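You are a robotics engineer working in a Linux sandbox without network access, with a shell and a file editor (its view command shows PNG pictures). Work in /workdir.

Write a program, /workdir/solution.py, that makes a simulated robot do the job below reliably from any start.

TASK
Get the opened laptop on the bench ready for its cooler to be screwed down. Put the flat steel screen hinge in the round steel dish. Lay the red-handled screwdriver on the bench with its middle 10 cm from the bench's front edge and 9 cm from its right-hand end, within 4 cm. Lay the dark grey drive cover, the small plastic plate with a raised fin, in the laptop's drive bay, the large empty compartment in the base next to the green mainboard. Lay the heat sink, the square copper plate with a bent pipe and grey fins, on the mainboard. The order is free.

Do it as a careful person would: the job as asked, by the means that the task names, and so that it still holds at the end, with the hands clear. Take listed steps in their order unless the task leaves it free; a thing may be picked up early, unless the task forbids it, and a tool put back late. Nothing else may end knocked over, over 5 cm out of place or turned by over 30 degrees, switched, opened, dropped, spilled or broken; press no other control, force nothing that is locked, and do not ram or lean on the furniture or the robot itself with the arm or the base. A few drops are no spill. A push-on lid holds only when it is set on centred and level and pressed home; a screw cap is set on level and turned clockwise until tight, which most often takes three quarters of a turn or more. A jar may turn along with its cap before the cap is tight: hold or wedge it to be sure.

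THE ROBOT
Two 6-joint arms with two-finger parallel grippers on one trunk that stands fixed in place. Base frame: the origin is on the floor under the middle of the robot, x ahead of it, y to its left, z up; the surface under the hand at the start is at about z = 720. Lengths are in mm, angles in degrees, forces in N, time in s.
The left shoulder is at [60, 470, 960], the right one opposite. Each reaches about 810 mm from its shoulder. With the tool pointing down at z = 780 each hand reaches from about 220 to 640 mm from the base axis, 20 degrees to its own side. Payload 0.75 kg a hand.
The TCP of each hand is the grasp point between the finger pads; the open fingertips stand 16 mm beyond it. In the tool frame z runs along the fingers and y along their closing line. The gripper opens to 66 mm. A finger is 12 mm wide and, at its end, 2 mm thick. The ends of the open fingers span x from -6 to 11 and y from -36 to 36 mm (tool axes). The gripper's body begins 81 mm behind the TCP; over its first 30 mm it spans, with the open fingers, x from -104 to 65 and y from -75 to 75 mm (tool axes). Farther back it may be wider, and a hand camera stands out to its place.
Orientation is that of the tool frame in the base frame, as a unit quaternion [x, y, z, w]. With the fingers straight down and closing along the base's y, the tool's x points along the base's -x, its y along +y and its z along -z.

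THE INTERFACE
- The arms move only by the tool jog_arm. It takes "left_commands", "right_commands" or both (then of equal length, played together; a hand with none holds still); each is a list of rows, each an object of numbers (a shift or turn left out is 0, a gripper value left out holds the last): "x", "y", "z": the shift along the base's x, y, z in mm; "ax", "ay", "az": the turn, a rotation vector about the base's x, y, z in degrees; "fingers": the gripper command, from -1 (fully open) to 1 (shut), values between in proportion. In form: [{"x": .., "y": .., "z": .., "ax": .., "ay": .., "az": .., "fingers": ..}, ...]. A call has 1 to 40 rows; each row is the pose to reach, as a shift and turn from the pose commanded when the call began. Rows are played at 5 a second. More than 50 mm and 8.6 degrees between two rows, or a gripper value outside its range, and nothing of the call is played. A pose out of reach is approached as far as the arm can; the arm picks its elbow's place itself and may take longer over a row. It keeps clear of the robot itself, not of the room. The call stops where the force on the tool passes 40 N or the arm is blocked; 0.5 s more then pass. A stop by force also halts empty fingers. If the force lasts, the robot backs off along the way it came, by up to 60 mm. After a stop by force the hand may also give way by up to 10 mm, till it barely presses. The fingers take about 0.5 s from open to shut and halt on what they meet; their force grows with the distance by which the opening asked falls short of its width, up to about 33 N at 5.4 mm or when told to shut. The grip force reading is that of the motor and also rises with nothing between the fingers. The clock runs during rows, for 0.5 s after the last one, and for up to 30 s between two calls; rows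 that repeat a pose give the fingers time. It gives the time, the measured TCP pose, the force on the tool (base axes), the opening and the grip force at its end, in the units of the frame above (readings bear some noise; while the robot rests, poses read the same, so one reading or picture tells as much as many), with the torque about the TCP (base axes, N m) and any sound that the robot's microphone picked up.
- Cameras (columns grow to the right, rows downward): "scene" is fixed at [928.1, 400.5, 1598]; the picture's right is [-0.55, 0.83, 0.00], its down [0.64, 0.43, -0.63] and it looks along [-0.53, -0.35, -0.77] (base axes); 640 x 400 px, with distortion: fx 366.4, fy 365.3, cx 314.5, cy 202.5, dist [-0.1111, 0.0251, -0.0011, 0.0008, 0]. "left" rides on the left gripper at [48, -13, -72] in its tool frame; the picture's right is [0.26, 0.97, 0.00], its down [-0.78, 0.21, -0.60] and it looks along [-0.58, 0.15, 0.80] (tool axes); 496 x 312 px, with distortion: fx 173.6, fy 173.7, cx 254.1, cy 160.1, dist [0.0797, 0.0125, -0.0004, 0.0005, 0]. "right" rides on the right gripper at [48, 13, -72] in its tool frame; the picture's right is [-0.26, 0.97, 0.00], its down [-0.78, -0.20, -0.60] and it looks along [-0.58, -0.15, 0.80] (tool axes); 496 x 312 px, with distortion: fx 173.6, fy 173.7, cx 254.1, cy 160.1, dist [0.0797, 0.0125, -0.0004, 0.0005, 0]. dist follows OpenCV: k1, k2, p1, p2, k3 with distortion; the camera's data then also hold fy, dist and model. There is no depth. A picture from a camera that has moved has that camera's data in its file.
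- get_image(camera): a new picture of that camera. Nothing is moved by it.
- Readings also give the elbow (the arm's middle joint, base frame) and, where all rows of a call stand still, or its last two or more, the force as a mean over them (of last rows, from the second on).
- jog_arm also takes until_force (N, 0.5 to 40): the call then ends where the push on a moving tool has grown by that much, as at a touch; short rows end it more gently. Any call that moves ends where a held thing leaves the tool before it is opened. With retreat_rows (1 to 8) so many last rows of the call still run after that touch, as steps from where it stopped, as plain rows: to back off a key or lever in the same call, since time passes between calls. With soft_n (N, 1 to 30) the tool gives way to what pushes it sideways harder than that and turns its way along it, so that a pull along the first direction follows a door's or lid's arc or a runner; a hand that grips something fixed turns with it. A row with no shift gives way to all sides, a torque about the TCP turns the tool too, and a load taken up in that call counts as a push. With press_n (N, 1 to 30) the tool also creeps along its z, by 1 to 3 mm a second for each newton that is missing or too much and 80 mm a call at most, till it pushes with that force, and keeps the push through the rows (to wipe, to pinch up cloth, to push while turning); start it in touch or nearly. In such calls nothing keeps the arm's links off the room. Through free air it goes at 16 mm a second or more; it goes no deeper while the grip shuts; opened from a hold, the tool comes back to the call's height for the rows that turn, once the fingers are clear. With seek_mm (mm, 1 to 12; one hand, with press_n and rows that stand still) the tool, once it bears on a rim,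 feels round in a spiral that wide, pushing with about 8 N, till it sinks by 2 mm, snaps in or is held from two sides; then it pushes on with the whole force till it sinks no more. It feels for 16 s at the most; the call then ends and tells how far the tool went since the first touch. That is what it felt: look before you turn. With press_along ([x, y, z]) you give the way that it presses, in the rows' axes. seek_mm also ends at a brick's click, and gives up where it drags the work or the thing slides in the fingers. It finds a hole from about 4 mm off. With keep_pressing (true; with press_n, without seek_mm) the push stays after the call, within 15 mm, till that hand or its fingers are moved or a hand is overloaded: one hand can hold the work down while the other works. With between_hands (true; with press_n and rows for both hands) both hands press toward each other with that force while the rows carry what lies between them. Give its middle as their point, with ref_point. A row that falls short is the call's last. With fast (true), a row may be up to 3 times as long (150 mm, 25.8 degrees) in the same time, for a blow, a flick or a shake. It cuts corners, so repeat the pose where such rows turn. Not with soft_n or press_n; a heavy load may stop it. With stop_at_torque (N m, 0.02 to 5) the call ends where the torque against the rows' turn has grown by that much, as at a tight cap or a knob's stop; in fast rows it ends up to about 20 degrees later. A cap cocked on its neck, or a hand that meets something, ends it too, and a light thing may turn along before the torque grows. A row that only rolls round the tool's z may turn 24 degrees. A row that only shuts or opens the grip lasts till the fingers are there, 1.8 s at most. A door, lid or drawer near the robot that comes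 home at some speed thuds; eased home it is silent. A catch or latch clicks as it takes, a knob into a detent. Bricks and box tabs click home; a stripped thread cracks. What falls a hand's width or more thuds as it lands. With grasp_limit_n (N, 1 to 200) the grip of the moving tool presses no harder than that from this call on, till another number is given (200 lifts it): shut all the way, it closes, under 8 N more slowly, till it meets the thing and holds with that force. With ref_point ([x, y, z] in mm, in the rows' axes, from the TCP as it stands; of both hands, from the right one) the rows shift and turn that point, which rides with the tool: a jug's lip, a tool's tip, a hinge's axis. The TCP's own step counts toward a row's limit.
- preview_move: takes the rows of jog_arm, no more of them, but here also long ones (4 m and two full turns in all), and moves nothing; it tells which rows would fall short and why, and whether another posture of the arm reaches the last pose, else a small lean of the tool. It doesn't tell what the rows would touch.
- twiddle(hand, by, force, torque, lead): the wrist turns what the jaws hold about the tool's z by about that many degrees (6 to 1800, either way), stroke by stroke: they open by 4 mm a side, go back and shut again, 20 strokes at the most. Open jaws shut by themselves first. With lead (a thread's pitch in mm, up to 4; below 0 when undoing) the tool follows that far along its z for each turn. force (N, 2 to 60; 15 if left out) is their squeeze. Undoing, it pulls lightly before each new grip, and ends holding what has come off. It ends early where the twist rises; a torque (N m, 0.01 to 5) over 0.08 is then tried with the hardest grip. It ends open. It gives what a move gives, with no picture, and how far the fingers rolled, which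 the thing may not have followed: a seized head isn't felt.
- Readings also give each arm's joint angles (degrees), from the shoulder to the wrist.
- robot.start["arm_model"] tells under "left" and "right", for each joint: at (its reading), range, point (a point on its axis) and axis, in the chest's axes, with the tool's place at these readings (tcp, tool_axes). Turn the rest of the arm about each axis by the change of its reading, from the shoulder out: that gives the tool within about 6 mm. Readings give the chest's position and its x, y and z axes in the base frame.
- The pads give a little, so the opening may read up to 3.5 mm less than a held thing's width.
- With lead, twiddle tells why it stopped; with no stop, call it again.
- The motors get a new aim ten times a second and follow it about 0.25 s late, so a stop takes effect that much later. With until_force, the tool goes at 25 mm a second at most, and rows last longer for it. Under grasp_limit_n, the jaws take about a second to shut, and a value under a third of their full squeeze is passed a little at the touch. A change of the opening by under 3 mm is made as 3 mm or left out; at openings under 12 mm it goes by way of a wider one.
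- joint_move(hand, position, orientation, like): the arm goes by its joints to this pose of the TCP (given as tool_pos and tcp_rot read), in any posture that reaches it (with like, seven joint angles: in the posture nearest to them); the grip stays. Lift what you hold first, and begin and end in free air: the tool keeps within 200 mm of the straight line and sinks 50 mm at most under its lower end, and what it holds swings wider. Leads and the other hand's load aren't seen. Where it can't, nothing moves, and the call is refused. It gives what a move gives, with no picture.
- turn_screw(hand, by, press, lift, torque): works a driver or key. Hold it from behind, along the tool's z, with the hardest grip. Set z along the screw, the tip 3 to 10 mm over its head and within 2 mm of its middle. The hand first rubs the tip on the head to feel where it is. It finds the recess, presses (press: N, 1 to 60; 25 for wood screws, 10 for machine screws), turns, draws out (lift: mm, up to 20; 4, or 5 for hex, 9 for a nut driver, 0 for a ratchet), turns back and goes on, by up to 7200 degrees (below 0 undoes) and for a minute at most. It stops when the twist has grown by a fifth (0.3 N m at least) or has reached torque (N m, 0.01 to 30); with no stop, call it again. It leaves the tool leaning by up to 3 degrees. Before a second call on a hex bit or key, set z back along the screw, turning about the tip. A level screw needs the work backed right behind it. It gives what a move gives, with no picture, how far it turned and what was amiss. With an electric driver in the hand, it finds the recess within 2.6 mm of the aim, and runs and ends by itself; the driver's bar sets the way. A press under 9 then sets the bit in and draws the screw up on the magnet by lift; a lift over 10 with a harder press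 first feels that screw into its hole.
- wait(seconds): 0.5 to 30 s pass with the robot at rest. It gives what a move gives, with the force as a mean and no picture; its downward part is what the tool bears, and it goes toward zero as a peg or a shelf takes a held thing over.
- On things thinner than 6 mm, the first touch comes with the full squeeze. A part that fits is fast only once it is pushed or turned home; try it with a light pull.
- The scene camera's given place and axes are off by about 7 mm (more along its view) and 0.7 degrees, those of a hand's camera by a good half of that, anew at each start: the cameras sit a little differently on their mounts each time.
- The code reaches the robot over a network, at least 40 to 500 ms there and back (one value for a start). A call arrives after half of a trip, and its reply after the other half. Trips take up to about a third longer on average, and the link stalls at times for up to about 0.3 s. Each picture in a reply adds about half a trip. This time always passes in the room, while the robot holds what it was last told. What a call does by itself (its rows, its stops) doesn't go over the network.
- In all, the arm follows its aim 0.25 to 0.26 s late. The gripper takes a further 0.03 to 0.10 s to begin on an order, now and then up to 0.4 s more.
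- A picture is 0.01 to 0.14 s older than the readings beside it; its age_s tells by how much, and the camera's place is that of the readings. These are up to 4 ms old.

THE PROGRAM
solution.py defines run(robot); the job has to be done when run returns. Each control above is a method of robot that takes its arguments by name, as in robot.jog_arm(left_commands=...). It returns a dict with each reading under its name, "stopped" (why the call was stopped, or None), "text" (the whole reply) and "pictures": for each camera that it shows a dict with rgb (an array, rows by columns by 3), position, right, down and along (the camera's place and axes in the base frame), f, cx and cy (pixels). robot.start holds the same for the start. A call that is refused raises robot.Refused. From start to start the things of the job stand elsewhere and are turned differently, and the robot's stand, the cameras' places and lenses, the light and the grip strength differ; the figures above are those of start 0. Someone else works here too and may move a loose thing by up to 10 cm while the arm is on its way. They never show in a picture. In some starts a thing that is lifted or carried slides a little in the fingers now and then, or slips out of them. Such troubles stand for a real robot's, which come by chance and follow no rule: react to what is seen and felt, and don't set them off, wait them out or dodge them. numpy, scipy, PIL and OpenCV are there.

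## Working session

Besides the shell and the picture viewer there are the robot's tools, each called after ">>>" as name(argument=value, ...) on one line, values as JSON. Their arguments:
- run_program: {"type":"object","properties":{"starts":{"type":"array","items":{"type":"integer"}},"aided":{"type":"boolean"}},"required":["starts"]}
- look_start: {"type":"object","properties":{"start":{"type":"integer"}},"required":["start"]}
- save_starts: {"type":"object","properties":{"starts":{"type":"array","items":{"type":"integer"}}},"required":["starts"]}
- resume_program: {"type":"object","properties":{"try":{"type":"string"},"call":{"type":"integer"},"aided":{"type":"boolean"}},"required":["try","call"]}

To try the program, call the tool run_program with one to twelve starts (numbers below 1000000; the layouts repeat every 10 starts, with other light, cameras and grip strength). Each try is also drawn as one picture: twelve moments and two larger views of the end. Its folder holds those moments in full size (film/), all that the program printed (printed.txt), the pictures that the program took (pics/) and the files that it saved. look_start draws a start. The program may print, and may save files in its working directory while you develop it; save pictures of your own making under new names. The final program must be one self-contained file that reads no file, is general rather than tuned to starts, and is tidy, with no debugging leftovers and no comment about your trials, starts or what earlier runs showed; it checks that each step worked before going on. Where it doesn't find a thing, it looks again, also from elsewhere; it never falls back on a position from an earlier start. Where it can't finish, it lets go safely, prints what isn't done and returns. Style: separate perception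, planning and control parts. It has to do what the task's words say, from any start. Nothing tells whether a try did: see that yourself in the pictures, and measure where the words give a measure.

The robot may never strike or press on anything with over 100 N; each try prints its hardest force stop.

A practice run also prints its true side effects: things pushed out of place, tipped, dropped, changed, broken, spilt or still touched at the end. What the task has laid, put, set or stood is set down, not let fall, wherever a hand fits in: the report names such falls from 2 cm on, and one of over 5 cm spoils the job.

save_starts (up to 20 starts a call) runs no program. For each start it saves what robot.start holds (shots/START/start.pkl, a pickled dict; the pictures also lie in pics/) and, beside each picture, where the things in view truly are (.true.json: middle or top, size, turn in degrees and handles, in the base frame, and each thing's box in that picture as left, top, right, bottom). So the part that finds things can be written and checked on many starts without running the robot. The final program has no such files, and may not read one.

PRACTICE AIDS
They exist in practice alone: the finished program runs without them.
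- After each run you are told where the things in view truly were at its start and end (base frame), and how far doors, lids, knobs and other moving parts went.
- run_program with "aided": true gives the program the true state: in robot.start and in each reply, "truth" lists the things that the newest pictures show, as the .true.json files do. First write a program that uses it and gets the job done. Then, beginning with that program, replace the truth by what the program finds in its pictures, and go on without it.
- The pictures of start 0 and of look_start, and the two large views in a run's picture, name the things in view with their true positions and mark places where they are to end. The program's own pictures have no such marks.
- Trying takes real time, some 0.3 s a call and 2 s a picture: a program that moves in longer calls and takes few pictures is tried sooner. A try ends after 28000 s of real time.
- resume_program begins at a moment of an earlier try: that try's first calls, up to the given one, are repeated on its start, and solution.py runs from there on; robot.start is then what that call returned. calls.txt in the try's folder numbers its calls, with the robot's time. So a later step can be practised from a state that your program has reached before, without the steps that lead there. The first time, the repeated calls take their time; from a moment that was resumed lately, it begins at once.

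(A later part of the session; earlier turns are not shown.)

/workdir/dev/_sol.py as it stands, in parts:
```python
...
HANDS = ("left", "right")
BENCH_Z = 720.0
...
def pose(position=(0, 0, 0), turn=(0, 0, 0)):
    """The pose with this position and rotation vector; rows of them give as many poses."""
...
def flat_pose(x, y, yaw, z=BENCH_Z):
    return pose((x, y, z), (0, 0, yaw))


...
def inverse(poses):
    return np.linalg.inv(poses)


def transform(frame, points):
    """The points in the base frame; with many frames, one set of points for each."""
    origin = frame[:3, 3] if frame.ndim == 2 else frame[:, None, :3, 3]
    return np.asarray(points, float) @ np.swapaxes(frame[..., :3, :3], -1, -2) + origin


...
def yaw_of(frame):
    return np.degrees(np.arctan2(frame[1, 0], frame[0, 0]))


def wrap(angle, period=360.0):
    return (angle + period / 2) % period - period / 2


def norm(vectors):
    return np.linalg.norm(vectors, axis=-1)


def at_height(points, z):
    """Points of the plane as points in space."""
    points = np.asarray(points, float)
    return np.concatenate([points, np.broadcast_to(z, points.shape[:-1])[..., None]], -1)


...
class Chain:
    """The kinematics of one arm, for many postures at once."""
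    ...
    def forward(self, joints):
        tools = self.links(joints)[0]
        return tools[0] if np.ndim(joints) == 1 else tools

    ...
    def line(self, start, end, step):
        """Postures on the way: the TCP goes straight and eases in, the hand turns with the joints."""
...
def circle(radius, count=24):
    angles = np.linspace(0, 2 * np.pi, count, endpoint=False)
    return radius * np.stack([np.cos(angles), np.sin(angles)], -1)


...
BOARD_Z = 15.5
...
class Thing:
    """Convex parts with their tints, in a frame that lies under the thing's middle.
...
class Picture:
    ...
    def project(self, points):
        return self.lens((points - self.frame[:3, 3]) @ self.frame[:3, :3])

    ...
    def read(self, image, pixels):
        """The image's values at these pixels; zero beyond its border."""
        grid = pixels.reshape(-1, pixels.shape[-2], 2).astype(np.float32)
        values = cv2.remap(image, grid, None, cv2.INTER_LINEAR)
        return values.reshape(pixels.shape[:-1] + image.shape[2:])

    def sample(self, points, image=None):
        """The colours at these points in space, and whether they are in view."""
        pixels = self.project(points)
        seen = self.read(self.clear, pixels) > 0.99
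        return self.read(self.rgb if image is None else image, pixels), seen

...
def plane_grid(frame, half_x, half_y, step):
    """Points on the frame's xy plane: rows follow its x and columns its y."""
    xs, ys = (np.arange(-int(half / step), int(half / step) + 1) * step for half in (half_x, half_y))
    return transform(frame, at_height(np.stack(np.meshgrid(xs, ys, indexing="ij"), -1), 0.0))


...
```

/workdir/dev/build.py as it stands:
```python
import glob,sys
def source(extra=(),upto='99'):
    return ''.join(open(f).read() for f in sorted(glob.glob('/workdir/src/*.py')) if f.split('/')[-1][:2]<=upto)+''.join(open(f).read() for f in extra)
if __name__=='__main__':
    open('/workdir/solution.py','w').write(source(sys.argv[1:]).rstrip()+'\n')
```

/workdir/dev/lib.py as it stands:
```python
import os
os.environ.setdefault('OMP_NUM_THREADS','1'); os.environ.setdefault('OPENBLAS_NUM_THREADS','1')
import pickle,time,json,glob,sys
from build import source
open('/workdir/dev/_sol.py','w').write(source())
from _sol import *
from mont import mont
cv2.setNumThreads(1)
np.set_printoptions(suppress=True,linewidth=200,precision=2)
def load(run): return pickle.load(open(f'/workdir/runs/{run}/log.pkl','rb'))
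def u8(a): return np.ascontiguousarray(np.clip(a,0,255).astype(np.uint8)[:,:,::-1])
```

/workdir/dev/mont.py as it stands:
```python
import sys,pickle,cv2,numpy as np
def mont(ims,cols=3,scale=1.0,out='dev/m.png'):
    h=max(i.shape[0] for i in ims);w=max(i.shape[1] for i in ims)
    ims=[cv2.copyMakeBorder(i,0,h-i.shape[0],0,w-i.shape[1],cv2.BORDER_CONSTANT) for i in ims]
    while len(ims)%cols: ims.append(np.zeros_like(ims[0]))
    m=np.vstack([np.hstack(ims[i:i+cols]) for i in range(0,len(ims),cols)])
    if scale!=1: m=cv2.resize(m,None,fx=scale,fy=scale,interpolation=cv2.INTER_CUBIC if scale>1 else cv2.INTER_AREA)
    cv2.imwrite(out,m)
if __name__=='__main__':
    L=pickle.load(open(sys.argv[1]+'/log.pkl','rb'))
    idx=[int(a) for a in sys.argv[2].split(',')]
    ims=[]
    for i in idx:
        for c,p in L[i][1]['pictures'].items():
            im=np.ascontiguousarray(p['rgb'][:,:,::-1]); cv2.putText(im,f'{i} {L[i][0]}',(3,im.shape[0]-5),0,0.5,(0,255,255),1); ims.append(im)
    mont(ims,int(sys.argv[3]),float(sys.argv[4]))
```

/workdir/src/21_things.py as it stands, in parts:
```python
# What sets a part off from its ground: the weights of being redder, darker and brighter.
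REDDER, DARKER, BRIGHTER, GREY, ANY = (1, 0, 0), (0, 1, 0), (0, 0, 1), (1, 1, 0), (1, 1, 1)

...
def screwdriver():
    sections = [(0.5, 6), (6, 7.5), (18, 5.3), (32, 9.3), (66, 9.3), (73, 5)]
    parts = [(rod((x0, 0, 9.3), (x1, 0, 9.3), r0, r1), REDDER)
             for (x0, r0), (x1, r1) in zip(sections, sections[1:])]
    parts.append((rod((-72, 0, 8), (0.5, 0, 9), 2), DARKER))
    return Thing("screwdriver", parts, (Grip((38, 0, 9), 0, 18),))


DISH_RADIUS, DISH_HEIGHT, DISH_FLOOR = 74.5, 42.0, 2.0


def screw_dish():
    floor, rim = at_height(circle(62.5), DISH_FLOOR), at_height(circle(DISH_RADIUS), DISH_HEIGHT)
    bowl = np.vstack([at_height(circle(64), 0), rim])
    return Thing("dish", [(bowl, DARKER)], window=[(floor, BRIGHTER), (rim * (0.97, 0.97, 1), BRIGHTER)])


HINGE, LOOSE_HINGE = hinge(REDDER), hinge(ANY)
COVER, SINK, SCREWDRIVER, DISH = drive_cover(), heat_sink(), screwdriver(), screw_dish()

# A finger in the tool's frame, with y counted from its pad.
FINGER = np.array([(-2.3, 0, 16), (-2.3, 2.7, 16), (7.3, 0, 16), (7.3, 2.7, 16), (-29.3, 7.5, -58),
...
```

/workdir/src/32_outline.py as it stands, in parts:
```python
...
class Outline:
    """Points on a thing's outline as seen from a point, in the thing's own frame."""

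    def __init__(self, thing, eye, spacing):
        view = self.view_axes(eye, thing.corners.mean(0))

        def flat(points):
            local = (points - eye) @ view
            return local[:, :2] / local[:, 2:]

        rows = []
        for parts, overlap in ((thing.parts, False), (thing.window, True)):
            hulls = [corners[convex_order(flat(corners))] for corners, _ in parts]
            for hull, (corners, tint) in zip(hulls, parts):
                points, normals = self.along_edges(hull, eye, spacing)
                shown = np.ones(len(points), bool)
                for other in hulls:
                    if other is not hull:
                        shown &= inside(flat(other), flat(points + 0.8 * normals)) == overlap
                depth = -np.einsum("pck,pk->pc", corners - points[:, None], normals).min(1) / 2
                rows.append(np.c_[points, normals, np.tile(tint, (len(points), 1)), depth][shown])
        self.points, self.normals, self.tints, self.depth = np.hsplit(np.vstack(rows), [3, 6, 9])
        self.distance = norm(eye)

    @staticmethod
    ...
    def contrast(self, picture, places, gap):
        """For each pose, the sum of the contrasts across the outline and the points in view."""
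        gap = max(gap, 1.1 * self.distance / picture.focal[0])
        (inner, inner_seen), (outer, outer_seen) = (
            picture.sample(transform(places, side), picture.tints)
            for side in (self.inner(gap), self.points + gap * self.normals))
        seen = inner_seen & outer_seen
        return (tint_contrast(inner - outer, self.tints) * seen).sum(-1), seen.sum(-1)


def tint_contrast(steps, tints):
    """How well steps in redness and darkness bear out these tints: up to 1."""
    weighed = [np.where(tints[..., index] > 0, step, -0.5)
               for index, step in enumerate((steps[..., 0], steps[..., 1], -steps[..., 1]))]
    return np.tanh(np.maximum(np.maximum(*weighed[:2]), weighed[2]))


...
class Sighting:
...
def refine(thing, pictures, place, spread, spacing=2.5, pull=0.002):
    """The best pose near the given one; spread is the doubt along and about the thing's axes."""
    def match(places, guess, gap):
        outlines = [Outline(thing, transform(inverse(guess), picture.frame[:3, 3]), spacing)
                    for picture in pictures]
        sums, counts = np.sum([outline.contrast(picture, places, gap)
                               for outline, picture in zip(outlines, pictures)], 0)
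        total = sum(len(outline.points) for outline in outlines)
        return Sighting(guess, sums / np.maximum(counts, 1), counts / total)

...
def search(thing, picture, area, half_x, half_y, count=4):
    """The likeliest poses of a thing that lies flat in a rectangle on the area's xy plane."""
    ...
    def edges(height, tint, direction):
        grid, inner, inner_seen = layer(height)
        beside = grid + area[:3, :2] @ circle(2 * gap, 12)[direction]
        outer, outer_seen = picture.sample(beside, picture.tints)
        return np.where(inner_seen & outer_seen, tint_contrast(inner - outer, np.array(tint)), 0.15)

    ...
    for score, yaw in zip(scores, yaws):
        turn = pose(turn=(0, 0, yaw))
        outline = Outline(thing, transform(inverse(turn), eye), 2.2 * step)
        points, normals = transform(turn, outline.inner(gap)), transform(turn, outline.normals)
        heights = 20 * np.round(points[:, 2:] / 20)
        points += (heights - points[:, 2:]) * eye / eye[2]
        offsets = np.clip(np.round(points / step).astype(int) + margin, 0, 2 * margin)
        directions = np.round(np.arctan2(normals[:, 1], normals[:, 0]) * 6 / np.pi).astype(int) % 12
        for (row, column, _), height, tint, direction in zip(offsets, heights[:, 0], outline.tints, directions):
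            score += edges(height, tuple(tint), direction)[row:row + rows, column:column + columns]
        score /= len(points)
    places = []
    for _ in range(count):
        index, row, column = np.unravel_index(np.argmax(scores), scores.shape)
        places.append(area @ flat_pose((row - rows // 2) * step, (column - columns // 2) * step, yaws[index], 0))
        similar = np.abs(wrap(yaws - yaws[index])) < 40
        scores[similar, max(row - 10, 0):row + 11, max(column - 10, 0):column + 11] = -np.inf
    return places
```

```bash
cd /workdir; python3 - <<'EOF'
s=open('src/32_outline.py').read()
s=s.replace("np.where(tints[..., index] > 0, step, -0.5)","np.where(tints[..., index] > 0, step * tints[..., index], -0.5)")
open('src/32_outline.py','w').write(s)
s=open('src/21_things.py').read()
s=s.replace("REDDER, DARKER, BRIGHTER, GREY, ANY = (1, 0, 0), (0, 1, 0), (0, 0, 1), (1, 1, 0), (1, 1, 1)","RED, REDDER, DARKER, BRIGHTER = (0.6, 0, 0), (1.3, 0, 0), (0, 1, 0), (0, 0, 1)\nGREY, ANY = (1, 1, 0), (1, 1, 1)")
s=s.replace("r0, r1), REDDER)","r0, r1), RED)")
open('src/21_things.py','w').write(s)
EOF
cat > dev/t42.py <<'EOF'
from lib import *
P,lap=pickle.load(open('P007.pkl','rb')); L=load('007_start2')
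NAMES={'copper heat sink':SINK,'grey drive cover':COVER,'red screwdriver':SCREWDRIVER,'screw dish':DISH,'steel screen hinge':HINGE}
def draw(p,th,place,half=80):
    im=cv2.resize(u8(p.rgb),None,fx=2,fy=2,interpolation=cv2.INTER_CUBIC)
    o=Outline(th,transform(inverse(place),p.frame[:3,3]),3)
    for u in p.project(transform(place,o.points)): cv2.circle(im,tuple((u*2+0.5).round().astype(int).tolist()),1,(0,255,255),-1)
    u=(p.project(place[:3,3])*2).astype(int); h=2*half
    return cv2.copyMakeBorder(im,400,400,400,400,cv2.BORDER_CONSTANT)[u[1]+400-h*3//4:u[1]+400+h*3//4,u[0]+400-h:u[0]+400+h].copy()
if __name__=='__main__':
  ims=[]
  looks={32:'copper heat sink',93:'grey drive cover',206:'steel screen hinge',260:'red screwdriver',312:'screw dish'}
  for i,p in P.items():
    n=looks.get(i,p.tag)
    if n not in NAMES: continue
    th=NAMES[n]; t=[t for t in L[i][1]['truth'] if t['name']==n]
    if not t: continue
    t=t[0]; z=BENCH_Z+(BOARD_Z if th is HINGE else 0); yaw=t['yaw']+(90 if th is HINGE else 0)
    t0=time.time()
    c=search(th,p,flat_pose(t['centre'][0]+20,t['centre'][1]-20,0,z),120,120,3)
    g=th.grain
    R=sorted([refine(th,[p],x,(g,g,0,0,0,4 if th.grips else 0),2.5) for x in c],key=lambda r:-r.score); r=R[0]
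    wrong=[x.score for x in R if norm(x.place[:2,3]-t['centre'][:2])>15 or (th.grips and abs(wrap(yaw_of(x.place)-yaw))>20)]
    print(i,th.name,(r.place[:2,3]-t['centre'][:2]).round(1),f'{wrap(yaw_of(r.place)-yaw):.1f} q{r.quality:.2f} s{r.share:.2f} w{max(wrong+[0]):.2f} {time.time()-t0:.1f}s')
    if i in (32,44,52,93,97,105,206,214,220,260,268,280,312,319,327,333): ims.append(draw(p,th,r.place,90))
  mont(ims,4,1,'m.png')
EOF
cd dev; python3 t42.py
```

```text
32 heat sink [-1.7 -0.5] 0.1 q0.55 s1.00 w0.33 0.8s
36 heat sink [-1.2 -0.7] 0.2 q0.58 s0.72 w0.40 0.7s
40 heat sink [-2.3 -0.4] -0.3 q0.63 s0.90 w0.43 0.6s
44 heat sink [-0.9 -1.1] -0.2 q0.54 s1.00 w0.40 0.6s
48 heat sink [-3.1  0.4] -0.8 q0.57 s1.00 w0.41 0.5s
52 heat sink [-1.3 -0.8] -0.2 q0.53 s0.63 w0.34 0.6s
56 heat sink [-3.7  0.2] -1.0 q0.58 s0.64 w0.40 0.5s
61 heat sink [ 0.8 -1.4] 2.1 q0.67 s0.30 w0.32 0.6s
65 heat sink [ 1.6 -3.3] 1.7 q0.74 s0.51 w0.44 0.6s
69 heat sink [-0.5  0.2] 0.5 q0.69 s0.45 w0.29 0.6s
72 heat sink [-0.9 -0.7] 0.4 q0.69 s0.55 w0.38 0.6s
76 heat sink [-4.1  0.3] -2.3 q0.53 s0.26 w0.30 0.7s
80 heat sink [ 1.7 -2. ] 0.5 q0.54 s0.38 w0.31 0.6s
84 heat sink [-2.4 -2.9] -1.6 q0.56 s0.17 w0.31 0.6s
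88 heat sink [-2.7 -2.1] -2.7 q0.64 s0.24 w0.33 0.6s
93 drive cover [-3.1 -1.8] -0.4 q0.69 s1.00 w0.50 0.3s
97 drive cover [-3.4 -2.5] 0.2 q0.81 s1.00 w0.54 0.3s
101 drive cover [-3.9 -2.7] -0.1 q0.81 s1.00 w0.47 0.3s
105 drive cover [-3.3 -2.2] -0.1 q0.83 s0.90 w0.37 0.3s
109 drive cover [-3.7 -2.6] -0.3 q0.82 s1.00 w0.62 0.3s
113 drive cover [-2.7 -2.4] -0.4 q0.67 s0.92 w0.46 0.3s
117 drive cover [-2.6 -1.9] -0.3 q0.79 s1.00 w0.50 0.3s
121 drive cover [-2.9 -1.7] -0.6 q0.73 s1.00 w0.55 0.3s
125 drive cover [-1.9 -2.5] -0.4 q0.76 s1.00 w0.61 0.3s
128 drive cover [-3.4 -1.8] -0.6 q0.74 s0.95 w0.63 0.4s
132 drive cover [-2.5 -1.9] -0.5 q0.80 s1.00 w0.52 0.5s
136 drive cover [-3.5 -1.7] -0.6 q0.76 s0.88 w0.58 0.4s
140 drive cover [-2.7 -1. ] -0.7 q0.77 s1.00 w0.48 0.3s
144 drive cover [-3.5 -1.6] -0.5 q0.74 s0.92 w0.70 0.3s
147 drive cover [-3.5 -0.9] -0.6 q0.76 s1.00 w0.63 0.3s
206 hinge [-5.  -1.9] -0.3 q0.82 s1.00 w0.38 0.8s
210 hinge [-4.6 -2.2] 0.3 q0.69 s1.00 w0.30 0.7s
214 hinge [-4.8 -2.2] 0.3 q0.78 s1.00 w0.35 0.8s
216 hinge [-5.  -1.3] 0.7 q0.75 s1.00 w0.40 0.7s
220 hinge [-4.6 -1.7] 0.2 q0.83 s1.00 w0.30 0.7s
224 hinge [-5.5 -1.6] 0.1 q0.76 s1.00 w0.46 0.6s
228 hinge [-4.8 -1.5] 0.1 q0.82 s1.00 w0.34 0.7s
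232 hinge [-5.4 -1.3] -0.2 q0.76 s1.00 w0.55 0.6s
236 hinge [-4.6 -1.2] 0.2 q0.80 s1.00 w0.34 0.7s
239 hinge [-4.7 -1.1] -0.7 q0.75 s1.00 w0.58 0.6s
243 hinge [-4.9 -1.1] -0.7 q0.79 s0.96 w0.31 0.7s
247 hinge [-4.7 -0.9] -1.0 q0.73 s1.00 w0.38 0.7s
251 hinge [-5.3 -1. ] -0.7 q0.73 s1.00 w0.36 0.7s
255 hinge [-4.8 -0.7] -1.5 q0.71 s1.00 w0.38 0.7s
260 screwdriver [-6.4 -2. ] -0.2 q0.65 s1.00 w0.56 0.5s
264 screwdriver [-4.4 -3.1] 0.6 q0.66 s0.92 w0.54 0.5s
268 screwdriver [-4.7 -2.6] 0.3 q0.64 s0.92 w0.39 0.5s
272 screwdriver [-5.  -2.3] 0.3 q0.66 s0.90 w0.58 0.5s
276 screwdriver [-7.4 -0.5] -0.3 q0.59 s0.98 w0.58 0.5s
280 screwdriver [-5.4 -2.6] -0.2 q0.68 s0.81 w0.46 0.5s
284 screwdriver [-6.9 -2.6] -0.8 q0.58 s0.97 w0.48 0.5s
288 screwdriver [-5.3 -2.1] 0.3 q0.67 s0.88 w0.55 0.5s
292 screwdriver [-7.3 -2. ] -0.7 q0.63 s1.00 w0.59 0.5s
296 screwdriver [-6.7 -0.1] 0.8 q0.65 s0.86 w0.42 0.5s
300 screwdriver [-6.6 -2.4] -0.3 q0.62 s0.93 w0.40 0.5s
304 screwdriver [-4.5 -2.7] 0.2 q0.64 s0.87 w0.40 0.5s
308 screwdriver [-5.3 -3.1] -0.1 q0.62 s0.98 w0.39 0.5s
312 dish [-99.   92.3] -14.0 q0.15 s0.18 w0.27 0.4s
316 dish [-4.9 -1.4] -14.0 q0.39 s0.92 w0.27 0.4s
319 dish [-8.4 -3.9] -14.0 q0.26 s0.89 w0.23 0.4s
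323 dish [-94.5  98.3] -14.0 q0.43 s0.06 w0.31 0.4s
327 dish [-4.1 -6.3] -14.0 q0.29 s0.85 w0.26 0.4s
329 dish [-5.8  3.1] -14.0 q0.29 s0.86 w0.27 0.4s
333 dish [ -46.2 -129.5] -14.0 q0.27 s0.14 w0.30 0.4s
337 dish [ -22.1 -135.4] -14.0 q0.32 s0.15 w0.30 0.4s
```

View /workdir/dev/m.png

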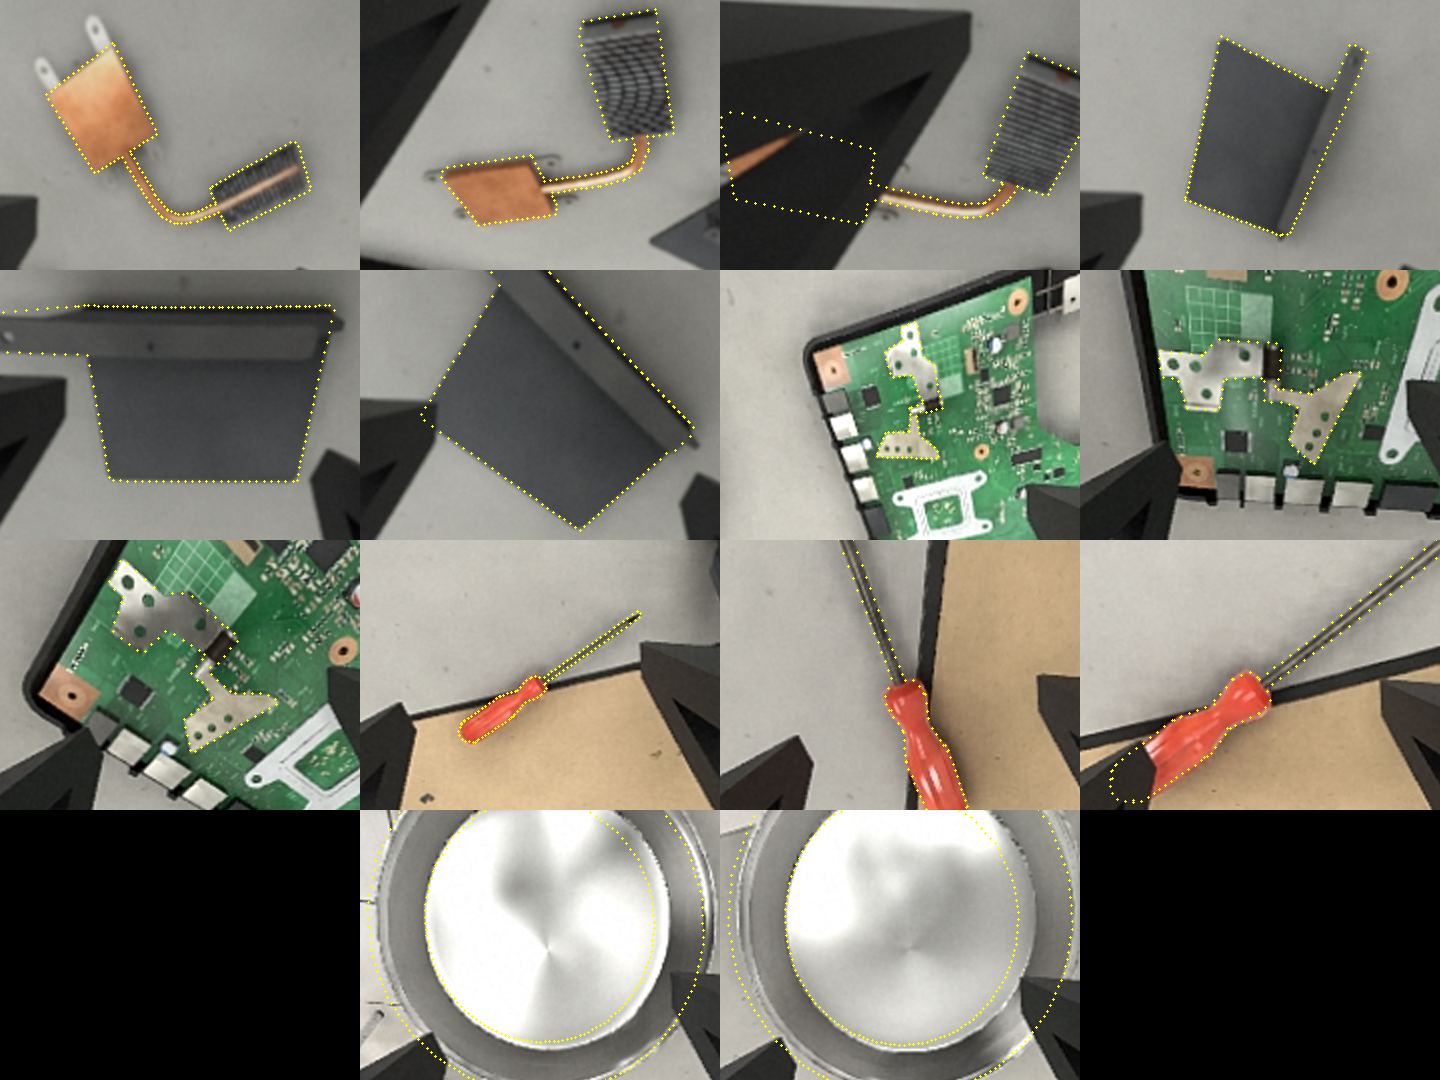

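```bash
cd /workdir/dev; cat > t43.py <<'EOF'
from lib import *
from t42 import draw
P,lap=pickle.load(open('P007.pkl','rb')); L=load('007_start2')
V=[P[i] for i in (206,312,316,319,323,327,329,333,337)]
t=[t for t in L[312][1]['truth'] if t['name']=='screw dish'][0]; print(t)
c0=np.array(t['centre'][:2])+(-5,-2)
for z in (0,2,4,6,8,10,14):
  best=[]
  for r in np.arange(61,69,1.):
    th=Thing('d',[(at_height(circle(r,48),z),BRIGHTER)])
    s=refine(th,V[1:],flat_pose(*c0,0),(3,3,0,0,0,0),6); best.append((round(s.quality,3),r,(s.place[:2,3]-c0).round(1)))
  print(z,max(best,key=lambda b:b[0]))
# polar unwrap at rim height
ims=[]
for p in V[1:7]:
    a=np.linspace(0,2*np.pi,240); 
    row=[]
    for z,r0 in ((3,50),(42,60)):
        r=np.arange(r0,r0+26,0.25)
        g=at_height(c0+r[:,None,None]*np.stack([np.cos(a),np.sin(a)],-1),720+z)
        c,s=p.sample(g); im=u8(c*s[...,None]); im=cv2.resize(im,None,fx=3,fy=1)
        for k in range(r0,r0+26,5): cv2.putText(im,str(k),(0,(k-r0)*4+4),0,0.35,(0,0,255)); cv2.line(im,(20,(k-r0)*4),(28,(k-r0)*4),(0,0,255))
        row.append(im)
    ims+=row
mont(ims,2,1,'m.png')
EOF
python3 t43.py
```

```text
{'name': 'screw dish', 'centre': [290.0, -262.0, 741.0], 'size': [150.0, 146.0, 42.0], 'yaw': 14.0, 'tilt': 0, 'foot_top_z': [720.0, 762.0]}
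0 (np.float64(0.389), np.float64(67.0), array([ 3.4, -1.2]))
2 (np.float64(0.421), np.float64(67.0), array([ 3.2, -0.7]))
4 (np.float64(0.468), np.float64(66.0), array([ 2.3, -0.9]))
6 (np.float64(0.546), np.float64(65.0), array([1.9, 0. ]))
8 (np.float64(0.66), np.float64(65.0), array([1.5, 0.5]))
10 (np.float64(0.812), np.float64(64.0), array([0.6, 0.4]))
14 (np.float64(0.904), np.float64(63.0), array([0.4, 0.7]))
```

View /workdir/dev/m.png

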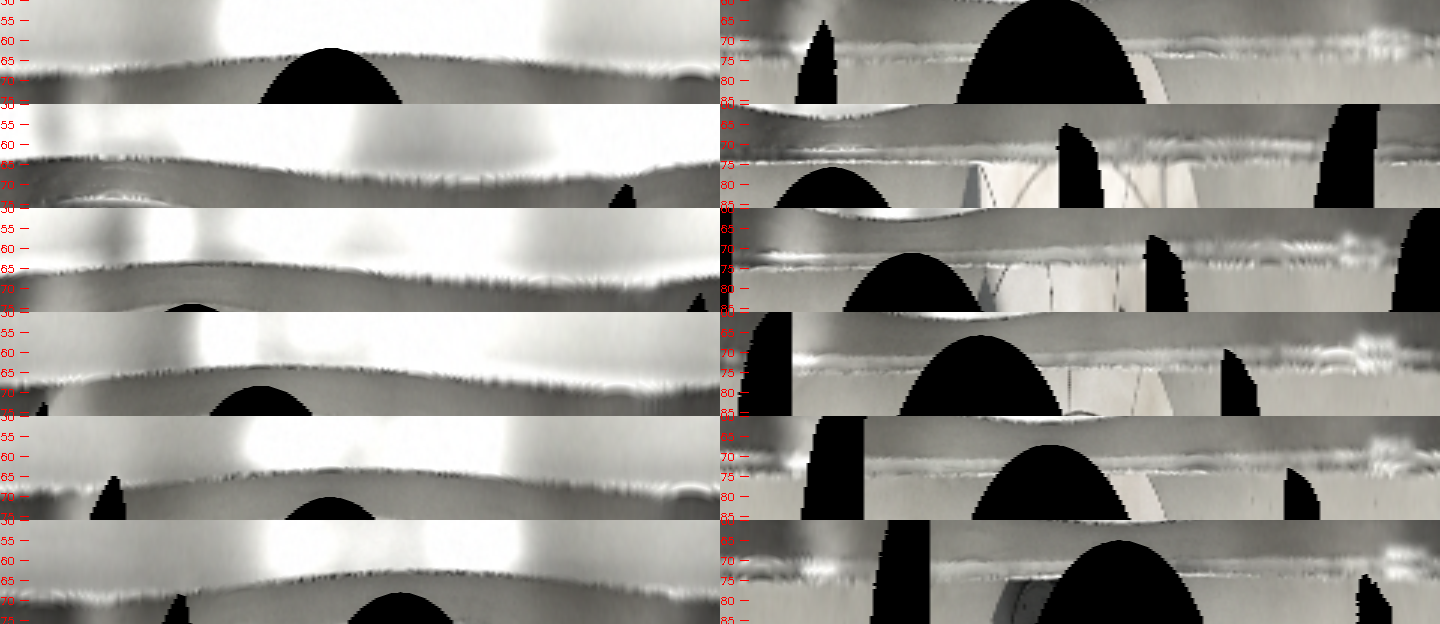

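```bash
cd /workdir/dev; cat > t43.py <<'EOF'
from lib import *
from t42 import draw
P,lap=pickle.load(open('P007.pkl','rb')); L=load('007_start2')
V=[P[i] for i in (206,312,316,319,323,327,329,333,337)]
t=[t for t in L[312][1]['truth'] if t['name']=='screw dish'][0]; print(t)
c0=np.array(t['centre'][:2])+(-5,-2)
for z in (11,12,13,14,15,16,18):
  best=[]
  for r in np.arange(61,65,0.5):
    th=Thing('d',[(at_height(circle(r,48),z),BRIGHTER)])
    s=refine(th,V[1:],flat_pose(*c0,0),(3,3,0,0,0,0),6); best.append((round(s.quality,3),r,(s.place[:2,3]-c0).round(1)))
  print(z,max(best,key=lambda b:b[0]))
ims=[u8(P[i].rgb) for i in (206,214,228,243,300,304)]
mont(ims,3,1,'m.png')
EOF
python3 t43.py
```

```text
{'name': 'screw dish', 'centre': [290.0, -262.0, 741.0], 'size': [150.0, 146.0, 42.0], 'yaw': 14.0, 'tilt': 0, 'foot_top_z': [720.0, 762.0]}
11 (np.float64(0.853), np.float64(63.5), array([0.7, 0.5]))
12 (np.float64(0.89), np.float64(63.5), array([0.6, 0.5]))
13 (np.float64(0.899), np.float64(63.0), array([0.7, 0.6]))
14 (np.float64(0.906), np.float64(62.5), array([0.7, 0.6]))
15 (np.float64(0.914), np.float64(62.5), array([0.5, 0.7]))
16 (np.float64(0.903), np.float64(62.0), array([0.5, 0.7]))
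18 (np.float64(0.864), np.float64(61.5), array([0.3, 0.6]))
```

View /workdir/dev/m.png

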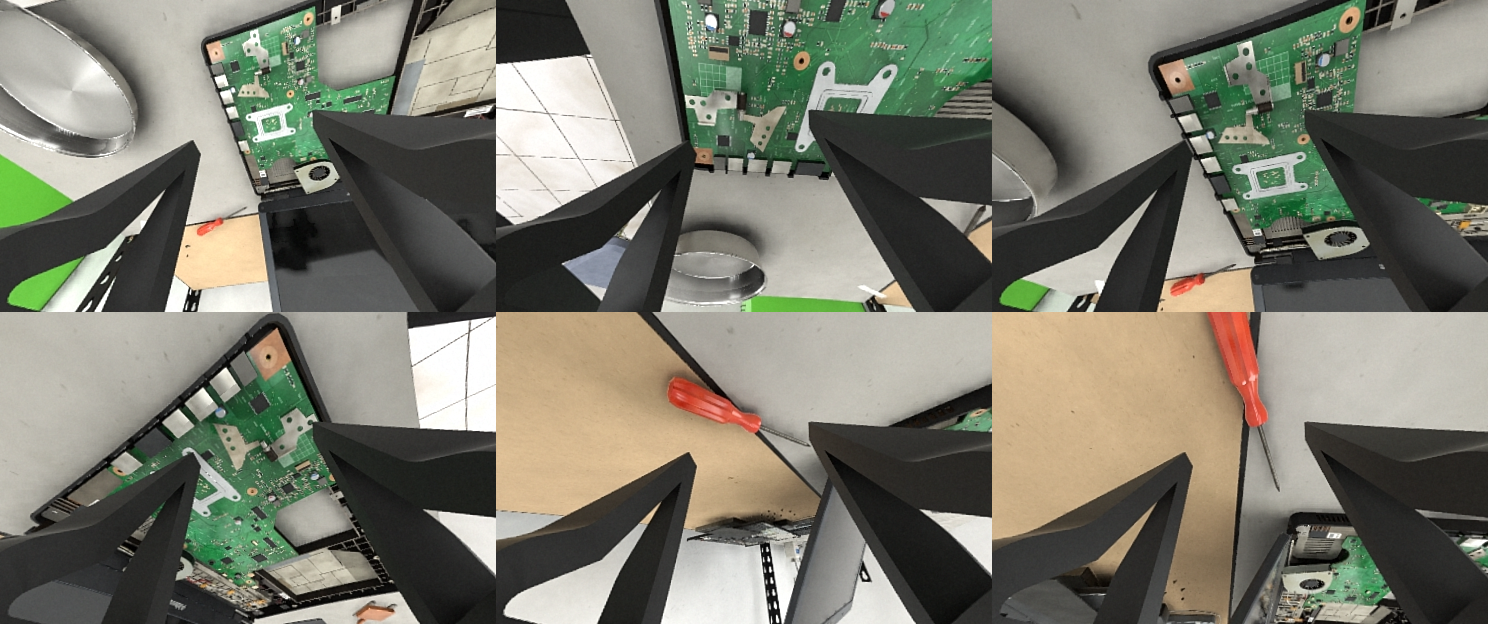

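```bash
cd /workdir; python3 - <<'EOF'
s=open('src/21_things.py').read()
s=s.replace("DISH_RADIUS, DISH_HEIGHT, DISH_FLOOR = 74.5, 42.0, 2.0","DISH_RADIUS, DISH_HEIGHT, DISH_FLOOR = 74.5, 42.0, 14.5")
a=s.index('def screw_dish'); b=s.index('HINGE, LOOSE')
s=s[:a]+'''def screw_dish():
    def ring(radius, z):
        return at_height(circle(radius, 36), z)

    bowl = np.vstack([ring(52, 0), ring(65, DISH_FLOOR), ring(DISH_RADIUS, DISH_HEIGHT)])
    return Thing("dish", [(bowl, DARKER)],
                 window=[(ring(62.5, DISH_FLOOR), (0, 0, 1.5)), (ring(70, DISH_HEIGHT), (0, 0, 1.5))])


'''+s[b:]
open('src/21_things.py','w').write(s)
EOF
cd dev; python3 t42.py | grep dish;  python3 t40.py | cut -d'|' -f1,2,4,5
cat > t44.py <<'EOF'
from lib import *
L=load('008_start0'); st=L[0][1]
chains={h:Chain(st['arm_model'][h],st['chest position']) for h in HANDS}
print(st['arm_model']['right']['range'])
D=[];E=[]
last=None
for tag,d in L[1:]:
    if 'left_tool_pos' in d: last=d
    if d['call'][0]=='get_image':
        h=d['call'][1]['camera']; j=np.array(last[h+'_joint angles'])[Chain.MOVING]
        D.append(d['q']-j); E.append(chains[h].forward(d['q'])[:3,3]-chains[h].forward(j)[:3,3])
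        k=list(d.keys())
print(k); print(np.mean(D,0),np.std(D,0)); print(np.mean(E,0),np.std(E,0)); print(j)
print(last['text'])
EOF
python3 t44.py
```

```text
312 dish [-4.2 -0.7] -14.0 q0.59 s0.81 w0.21 0.4s
316 dish [-4.9 -1.6] -14.0 q0.76 s0.91 w0.29 0.4s
319 dish [-4.4 -1.2] -14.0 q0.68 s0.87 w0.25 0.4s
323 dish [-4.3 -1.1] -14.0 q0.66 s0.85 w0.31 0.4s
327 dish [-5.  -1.3] -14.0 q0.62 s0.84 w0.23 0.4s
329 dish [-4.  -0.8] -14.0 q0.56 s0.84 w0.28 0.4s
333 dish [-3.8 -1.6] -14.0 q0.56 s0.85 w0.22 0.4s
337 dish [-4.2 -0.7] -14.0 q0.55 s0.86 w0.28 0.4s
 0 [ 920.  410. 1598.]  | heat     4    2 q0.71 s1.00 w0.34 | screw    4   -0 q0.67 s0.71 w0.50 | dish    7    0 q0.55 s1.00 w0.25 3.0s
 1 [ 692. -557. 1585.]  | heat    10    2 q0.61 s1.00 w0.28 | screw    6    2 q0.69 s1.00 w0.54 | dish   13    0 q0.45 s1.00 w0.30 3.0s
 2 [ 702. -666. 1388.]  | heat    18    0 q0.64 s1.00 w0.32 | screw    6    1 q0.63 s1.00 w0.44 | dish   10    0 q0.59 s1.00 w0.28 3.3s
 3 [ 867.  557. 1522.]  | heat    10    2 q0.71 s1.00 w0.37 | screw  531  -96 q0.56 s0.74 w0.49 | dish   14    0 q0.53 s1.00 w0.34 3.3s
 4 [ 890.  357. 1627.]  | heat     6   -2 q0.58 s1.00 w0.31 | screw    3   -1 q0.74 s1.00 w0.56 | dish    7    0 q0.42 s1.00 w0.30 3.1s
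 5 [ 865.  592. 1532.]  | heat    10    1 q0.65 s1.00 w0.36 | screw   11    3 q0.74 s0.82 w0.46 | dish   17    0 q0.62 s1.00 w0.29 3.3s
 6 [ 794. -641. 1903.]  | heat     4   -0 q0.60 s1.00 w0.42 | screw    3    0 q0.67 s1.00 w0.52 | dish    7    0 q0.45 s0.95 w0.26 3.3s
 7 [ 637.  667. 1545.]  | heat    18    3 q0.65 s1.00 w0.38 | screw   12    2 q0.66 s0.99 w0.52 | dish   23    0 q0.54 s1.00 w0.26 3.2s
 8 [ 650.  707. 1593.]  | heat     4    2 q0.59 s1.00 w0.34 | screw    2    0 q0.72 s1.00 w0.53 | dish   10    0 q0.52 s1.00 w0.30 3.0s
 9 [ 742.  803. 1539.]  | heat     4    2 q0.76 s1.00 w0.39 | screw    3   -2 q0.68 s0.78 w0.51 | dish   12    0 q0.58 s1.00 w0.22 3.2s
10 [ 712. -638. 1484.]  | heat     7   -2 q0.64 s1.00 w0.36 | screw    6   -1 q0.74 s1.00 w0.55 | dish    6    0 q0.49 s1.00 w0.29 3.1s
11 [ 714. -646. 1460.]  | heat     1    2 q0.59 s1.00 w0.37 | screw    3    1 q0.69 s1.00 w0.55 | dish    6    0 q0.51 s1.00 w0.28 3.0s
12 [ 794. -916. 1643.]  | heat     4    0 q0.72 s1.00 w0.34 | screw    2    1 q0.61 s1.00 w0.52 | dish    9    0 q0.50 s1.00 w0.32 3.3s
13 [ 973.  -15. 1654.]  | heat     8    1 q0.74 s1.00 w0.36 | screw    1    1 q0.68 s1.00 w0.60 | dish    7    0 q0.57 s1.00 w0.24 3.3s
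14 [ 811. 1008. 1665.]  | heat     6    1 q0.75 s1.00 w0.35 | screw    6    0 q0.71 s1.00 w0.48 | dish   13    0 q0.49 s0.96 w0.26 3.7s
15 [ 759.  819. 1389.]  | heat    10    2 q0.73 s1.00 w0.41 | screw    6    3 q0.65 s0.85 w0.45 | dish   11    0 q0.54 s0.95 w0.39 3.3s
16 [ 944. -161. 1662.]  | heat     5    1 q0.70 s1.00 w0.25 | screw    4    1 q0.70 s1.00 w0.58 | dish    8    0 q0.53 s1.00 w0.25 3.0s
17 [ 713. -493. 1634.]  | heat     5   -1 q0.62 s1.00 w0.30 | screw    2    0 q0.64 s1.00 w0.52 | dish    9    0 q0.51 s1.00 w0.31 3.0s
18 [ 630. -485. 1609.]  | heat     6   -0 q0.57 s0.82 w0.29 | screw    3    0 q0.75 s1.00 w0.60 | dish    5    0 q0.45 s1.00 w0.27 3.1s
19 [ 730. -445. 1624.]  | heat    13    1 q0.66 s1.00 w0.38 | screw    8    1 q0.70 s1.00 w0.50 | dish   14    0 q0.48 s1.00 w0.29 3.2s
[[-175.0, 175.0], [-104.0, 70.0], [0.0, 0.0], [2.0, 178.0], [-175.0, 175.0], [-105.0, 126.0], [-175.0, 175.0]]
['stopped', 'text', 'taken', 'truth', 'pictures', 'call', 'q', 'opening', 'frame', 'tools', 'joints']
[ 0.07  0.03 -0.13 -0.18 -0.04  0.14] [0.08 0.06 0.15 0.18 0.11 0.15]
[ 0.15 -0.35  0.14] [0.23 0.42 0.35]
[  24.1    8.   106.5   76.5   56.3 -103.8]
time_s: 125.5
left_tool_pos: [413.0, 135.5, 1043.2]
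left_tcp_rot: [0.571, 0.615, -0.375, 0.395]
left_contact_force: [6.2, -2.5, -1.0]
left_moment: [0.05, 0.05, -0.07]
left_gripper_width: 65.9
left_gripper_force: 0.1
left_joint angles: [24.1, 8.0, 0.0, 106.5, 76.5, 56.3, -103.8]
left_elbow: [152.0, 428.9, 1249.2]
right_tool_pos: [401.9, -123.5, 880.6]
right_tcp_rot: [0.834, 0.551, -0.002, -0.003]
right_contact_force: [-9.4, -10.0, 0.0]
right_moment: [-0.15, -0.01, 0.06]
right_gripper_width: 65.9
right_gripper_force: 0.0
right_joint angles: [45.2, 31.2, 0.0, 79.4, 0.4, 69.5, 158.1]
right_elbow: [205.1, -324.0, 1186.1]
right joints allow a turn about the tool's z of: [10.0, -330.0]
chest position: [-0.1, 0.1, 959.9]
chest axes: [[1.0, 0.0, 0.0], [0.0, 1.0, 0.0], [0.0, 0.0, 1.0]]
```

```bash
cd /workdir; python3 - <<'EOF'
s=open('src/32_outline.py').read()
s=s.replace('''        self.distance = norm(eye)
''','''        self.weights = np.clip(self.depth[:, 0] / 6, 0.3, 1)
        self.distance = norm(eye)
''')
s=s.replace('''    """Points on a thing's outline as seen from a point, in the thing's own frame."""''','''    """Points on a thing's outline as seen from the eye, in its own frame; thin parts weigh less."""''')
s=s.replace("        seen = inner_seen & outer_seen\n        return (tint","        seen = (inner_seen & outer_seen) * self.weights\n        return (tint")
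s=s.replace("total = sum(len(outline.points) for outline in outlines)","total = sum(outline.weights.sum() for outline in outlines)")
s=s.replace('''        for (row, column, _), height, tint, direction in zip(offsets, heights[:, 0], outline.tints, directions):
            score += edges(height, tuple(tint), direction)[row:row + rows, column:column + columns]
        score /= len(points)
''','''        for index, (row, column, _) in enumerate(offsets):
            contrast = edges(heights[index, 0], tuple(outline.tints[index]), directions[index])
            score += np.float32(outline.weights[index]) * contrast[row:row + rows, column:column + columns]
        score /= outline.weights.sum()
''')
open('src/32_outline.py','w').write(s)
EOF
cat > src/34_bench.py <<'EOF'
# ======================================================================================
# Perception: the bench's edges
# ======================================================================================

def edge_evidence(picture, strip, half_depth, half_length):
    """How clear a step in colour runs along the strip's y at each x, and how much of it shows."""
    colours, seen = picture.sample(plane_grid(strip, half_depth + 4, half_length, 2))
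    levels = np.log(colours + 15)
    seen = (seen[4:] & seen[:-4]).astype(np.float32)
    steps = cv2.blur((levels[4:] - levels[:-4]) * seen[..., None], (15, 1))
    return (np.tanh(norm(steps) / 0.15) * seen).sum(1), seen.sum(1)


def find_edge(pictures, strip, half_depth, half_length):
    """A frame on the straight edge that all views show at one place of the bench's plane.

    Lines on the floor lie far below that plane, so each view shows them elsewhere.
    """
    best = (0.0, None)
    for turn in np.arange(-4, 4.1, 0.5):
        frame = strip @ pose(turn=(0, 0, turn))
        sums, counts = np.moveaxis(
            [edge_evidence(picture, frame, half_depth, half_length) for picture in pictures], 1, 0)
        scores = (sums.sum(0) - sums.max(0)) / (counts.sum(0) - counts.max(0) + 40)
        scores = np.convolve(scores, [0.25, 0.5, 0.25], "same")
        if scores.max() > best[0]:
            best = (scores.max(), frame @ pose((2 * (np.argmax(scores) - len(scores) // 2), 0, 0)))
    return best[1], best[0]


EOF
cd dev; python3 t42.py | awk '{print $1,$2,$(NF-3),$(NF-2),$(NF-1)}' | column -c 200;  python3 t40.py | cut -d'|' -f1,2,4,5 | cut -c1-3,23-
cat > t45.py <<'EOF'
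from lib import *
P,lap=pickle.load(open('P007.pkl','rb'))
for idx in ([312,316,319,323,327,329,333,337],[312,316,329],[312,323,337],[206,312,337,186]):
    V=[P[i] for i in idx]
    t0=time.time()
    f,s=find_edge(V,lap@pose((-260,-250,0)),130,300); g=inverse(lap)@f; print('front',g[:2,3].round(1),round(yaw_of(g),1),round(s,2),end='  ')
    f,s=find_edge(V,lap@pose((0,-500,0),(0,0,90)),300,170); g=inverse(lap)@f; print('right',g[:2,3].round(1),round(yaw_of(g),1),round(s,2),round(time.time()-t0,1))
EOF
python3 t45.py
```

```text
 0   | heat     4    2 q0.71 s1.00 w0.36 | screw    4   -0 q0.68 s0.87 w0.52 | dish    7    0 q0.55 s1.00 w0.25 3.8s
 1   | heat     9    2 q0.63 s1.00 w0.33 | screw    6    2 q0.70 s1.00 w0.47 | dish   13    0 q0.45 s1.00 w0.30 3.4s
 2   | heat    18    0 q0.67 s1.00 w0.35 | screw    6    1 q0.59 s1.00 w0.41 | dish   10    0 q0.59 s1.00 w0.28 3.2s
 3   | heat    10    2 q0.72 s1.00 w0.38 | screw    6    1 q0.61 s0.74 w0.40 | dish   14    0 q0.53 s1.00 w0.34 3.5s
 4   | heat     6   -2 q0.57 s1.00 w0.37 | screw    3   -1 q0.72 s1.00 w0.51 | dish    7    0 q0.42 s1.00 w0.30 3.6s
 5   | heat    10    1 q0.66 s1.00 w0.35 | screw   11    3 q0.73 s0.90 w0.58 | dish   17    0 q0.62 s1.00 w0.29 3.8s
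 6   | heat     4   -0 q0.63 s1.00 w0.44 | screw    2    0 q0.67 s1.00 w0.46 | dish    7    0 q0.45 s0.95 w0.26 3.3s
 7   | heat    18    3 q0.65 s1.00 w0.39 | screw   12    2 q0.67 s0.98 w0.59 | dish   23    0 q0.54 s1.00 w0.26 3.7s
 8   | heat     4    2 q0.59 s1.00 w0.36 | screw    2    0 q0.73 s1.00 w0.58 | dish   10    0 q0.52 s1.00 w0.30 4.1s
 9   | heat     4    2 q0.77 s1.00 w0.38 | screw    3   -2 q0.67 s0.88 w0.47 | dish   12    0 q0.58 s1.00 w0.22 3.6s
10   | heat     7   -2 q0.66 s1.00 w0.33 | screw    5   -1 q0.72 s1.00 w0.44 | dish    6    0 q0.49 s1.00 w0.29 3.4s
11   | heat     0    1 q0.60 s1.00 w0.39 | screw    3    1 q0.69 s1.00 w0.47 | dish    6    0 q0.51 s1.00 w0.28 3.2s
12   | heat     4    0 q0.75 s1.00 w0.38 | screw    2    0 q0.58 s1.00 w0.45 | dish    9    0 q0.50 s1.00 w0.32 3.2s
13   | heat     9    1 q0.76 s1.00 w0.42 | screw    1    1 q0.71 s1.00 w0.48 | dish    7    0 q0.57 s1.00 w0.24 3.4s
14   | heat     6    1 q0.77 s1.00 w0.39 | screw    5    0 q0.70 s1.00 w0.57 | dish   13    0 q0.49 s0.96 w0.26 3.2s
15   | heat    10    2 q0.75 s1.00 w0.39 | screw    6    3 q0.64 s0.93 w0.55 | dish   11    0 q0.54 s0.95 w0.39 3.2s
16   | heat     5    0 q0.73 s1.00 w0.34 | screw    3    1 q0.69 s1.00 w0.49 | dish    8    0 q0.53 s1.00 w0.25 3.7s
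17   | heat     5   -1 q0.65 s1.00 w0.33 | screw    2    1 q0.64 s1.00 w0.44 | dish    9    0 q0.51 s1.00 w0.31 3.6s
18   | heat     7   -1 q0.58 s0.81 w0.34 | screw    3    0 q0.73 s1.00 w0.45 | dish    5    0 q0.45 s1.00 w0.27 3.8s
19   | heat    13    1 q0.67 s1.00 w0.44 | screw    8    1 q0.71 s1.00 w0.50 | dish   14    0 q0.48 s1.00 w0.29 3.3s
front [-176. -250.] 0.0 0.79  right [   0.1 -506. ] 90.5 0.8 2.9
front [-176.  -250.7] -0.5 0.74  right [  -0. -506.] 90.0 0.66 1.1
front [-174.  -250.8] -0.5 0.7  right [  -0. -506.] 90.0 0.63 1.0
front [-176. -250.] 0.0 0.64  right [  -0. -504.] 89.5 0.57 1.3bash: column: command not found
```

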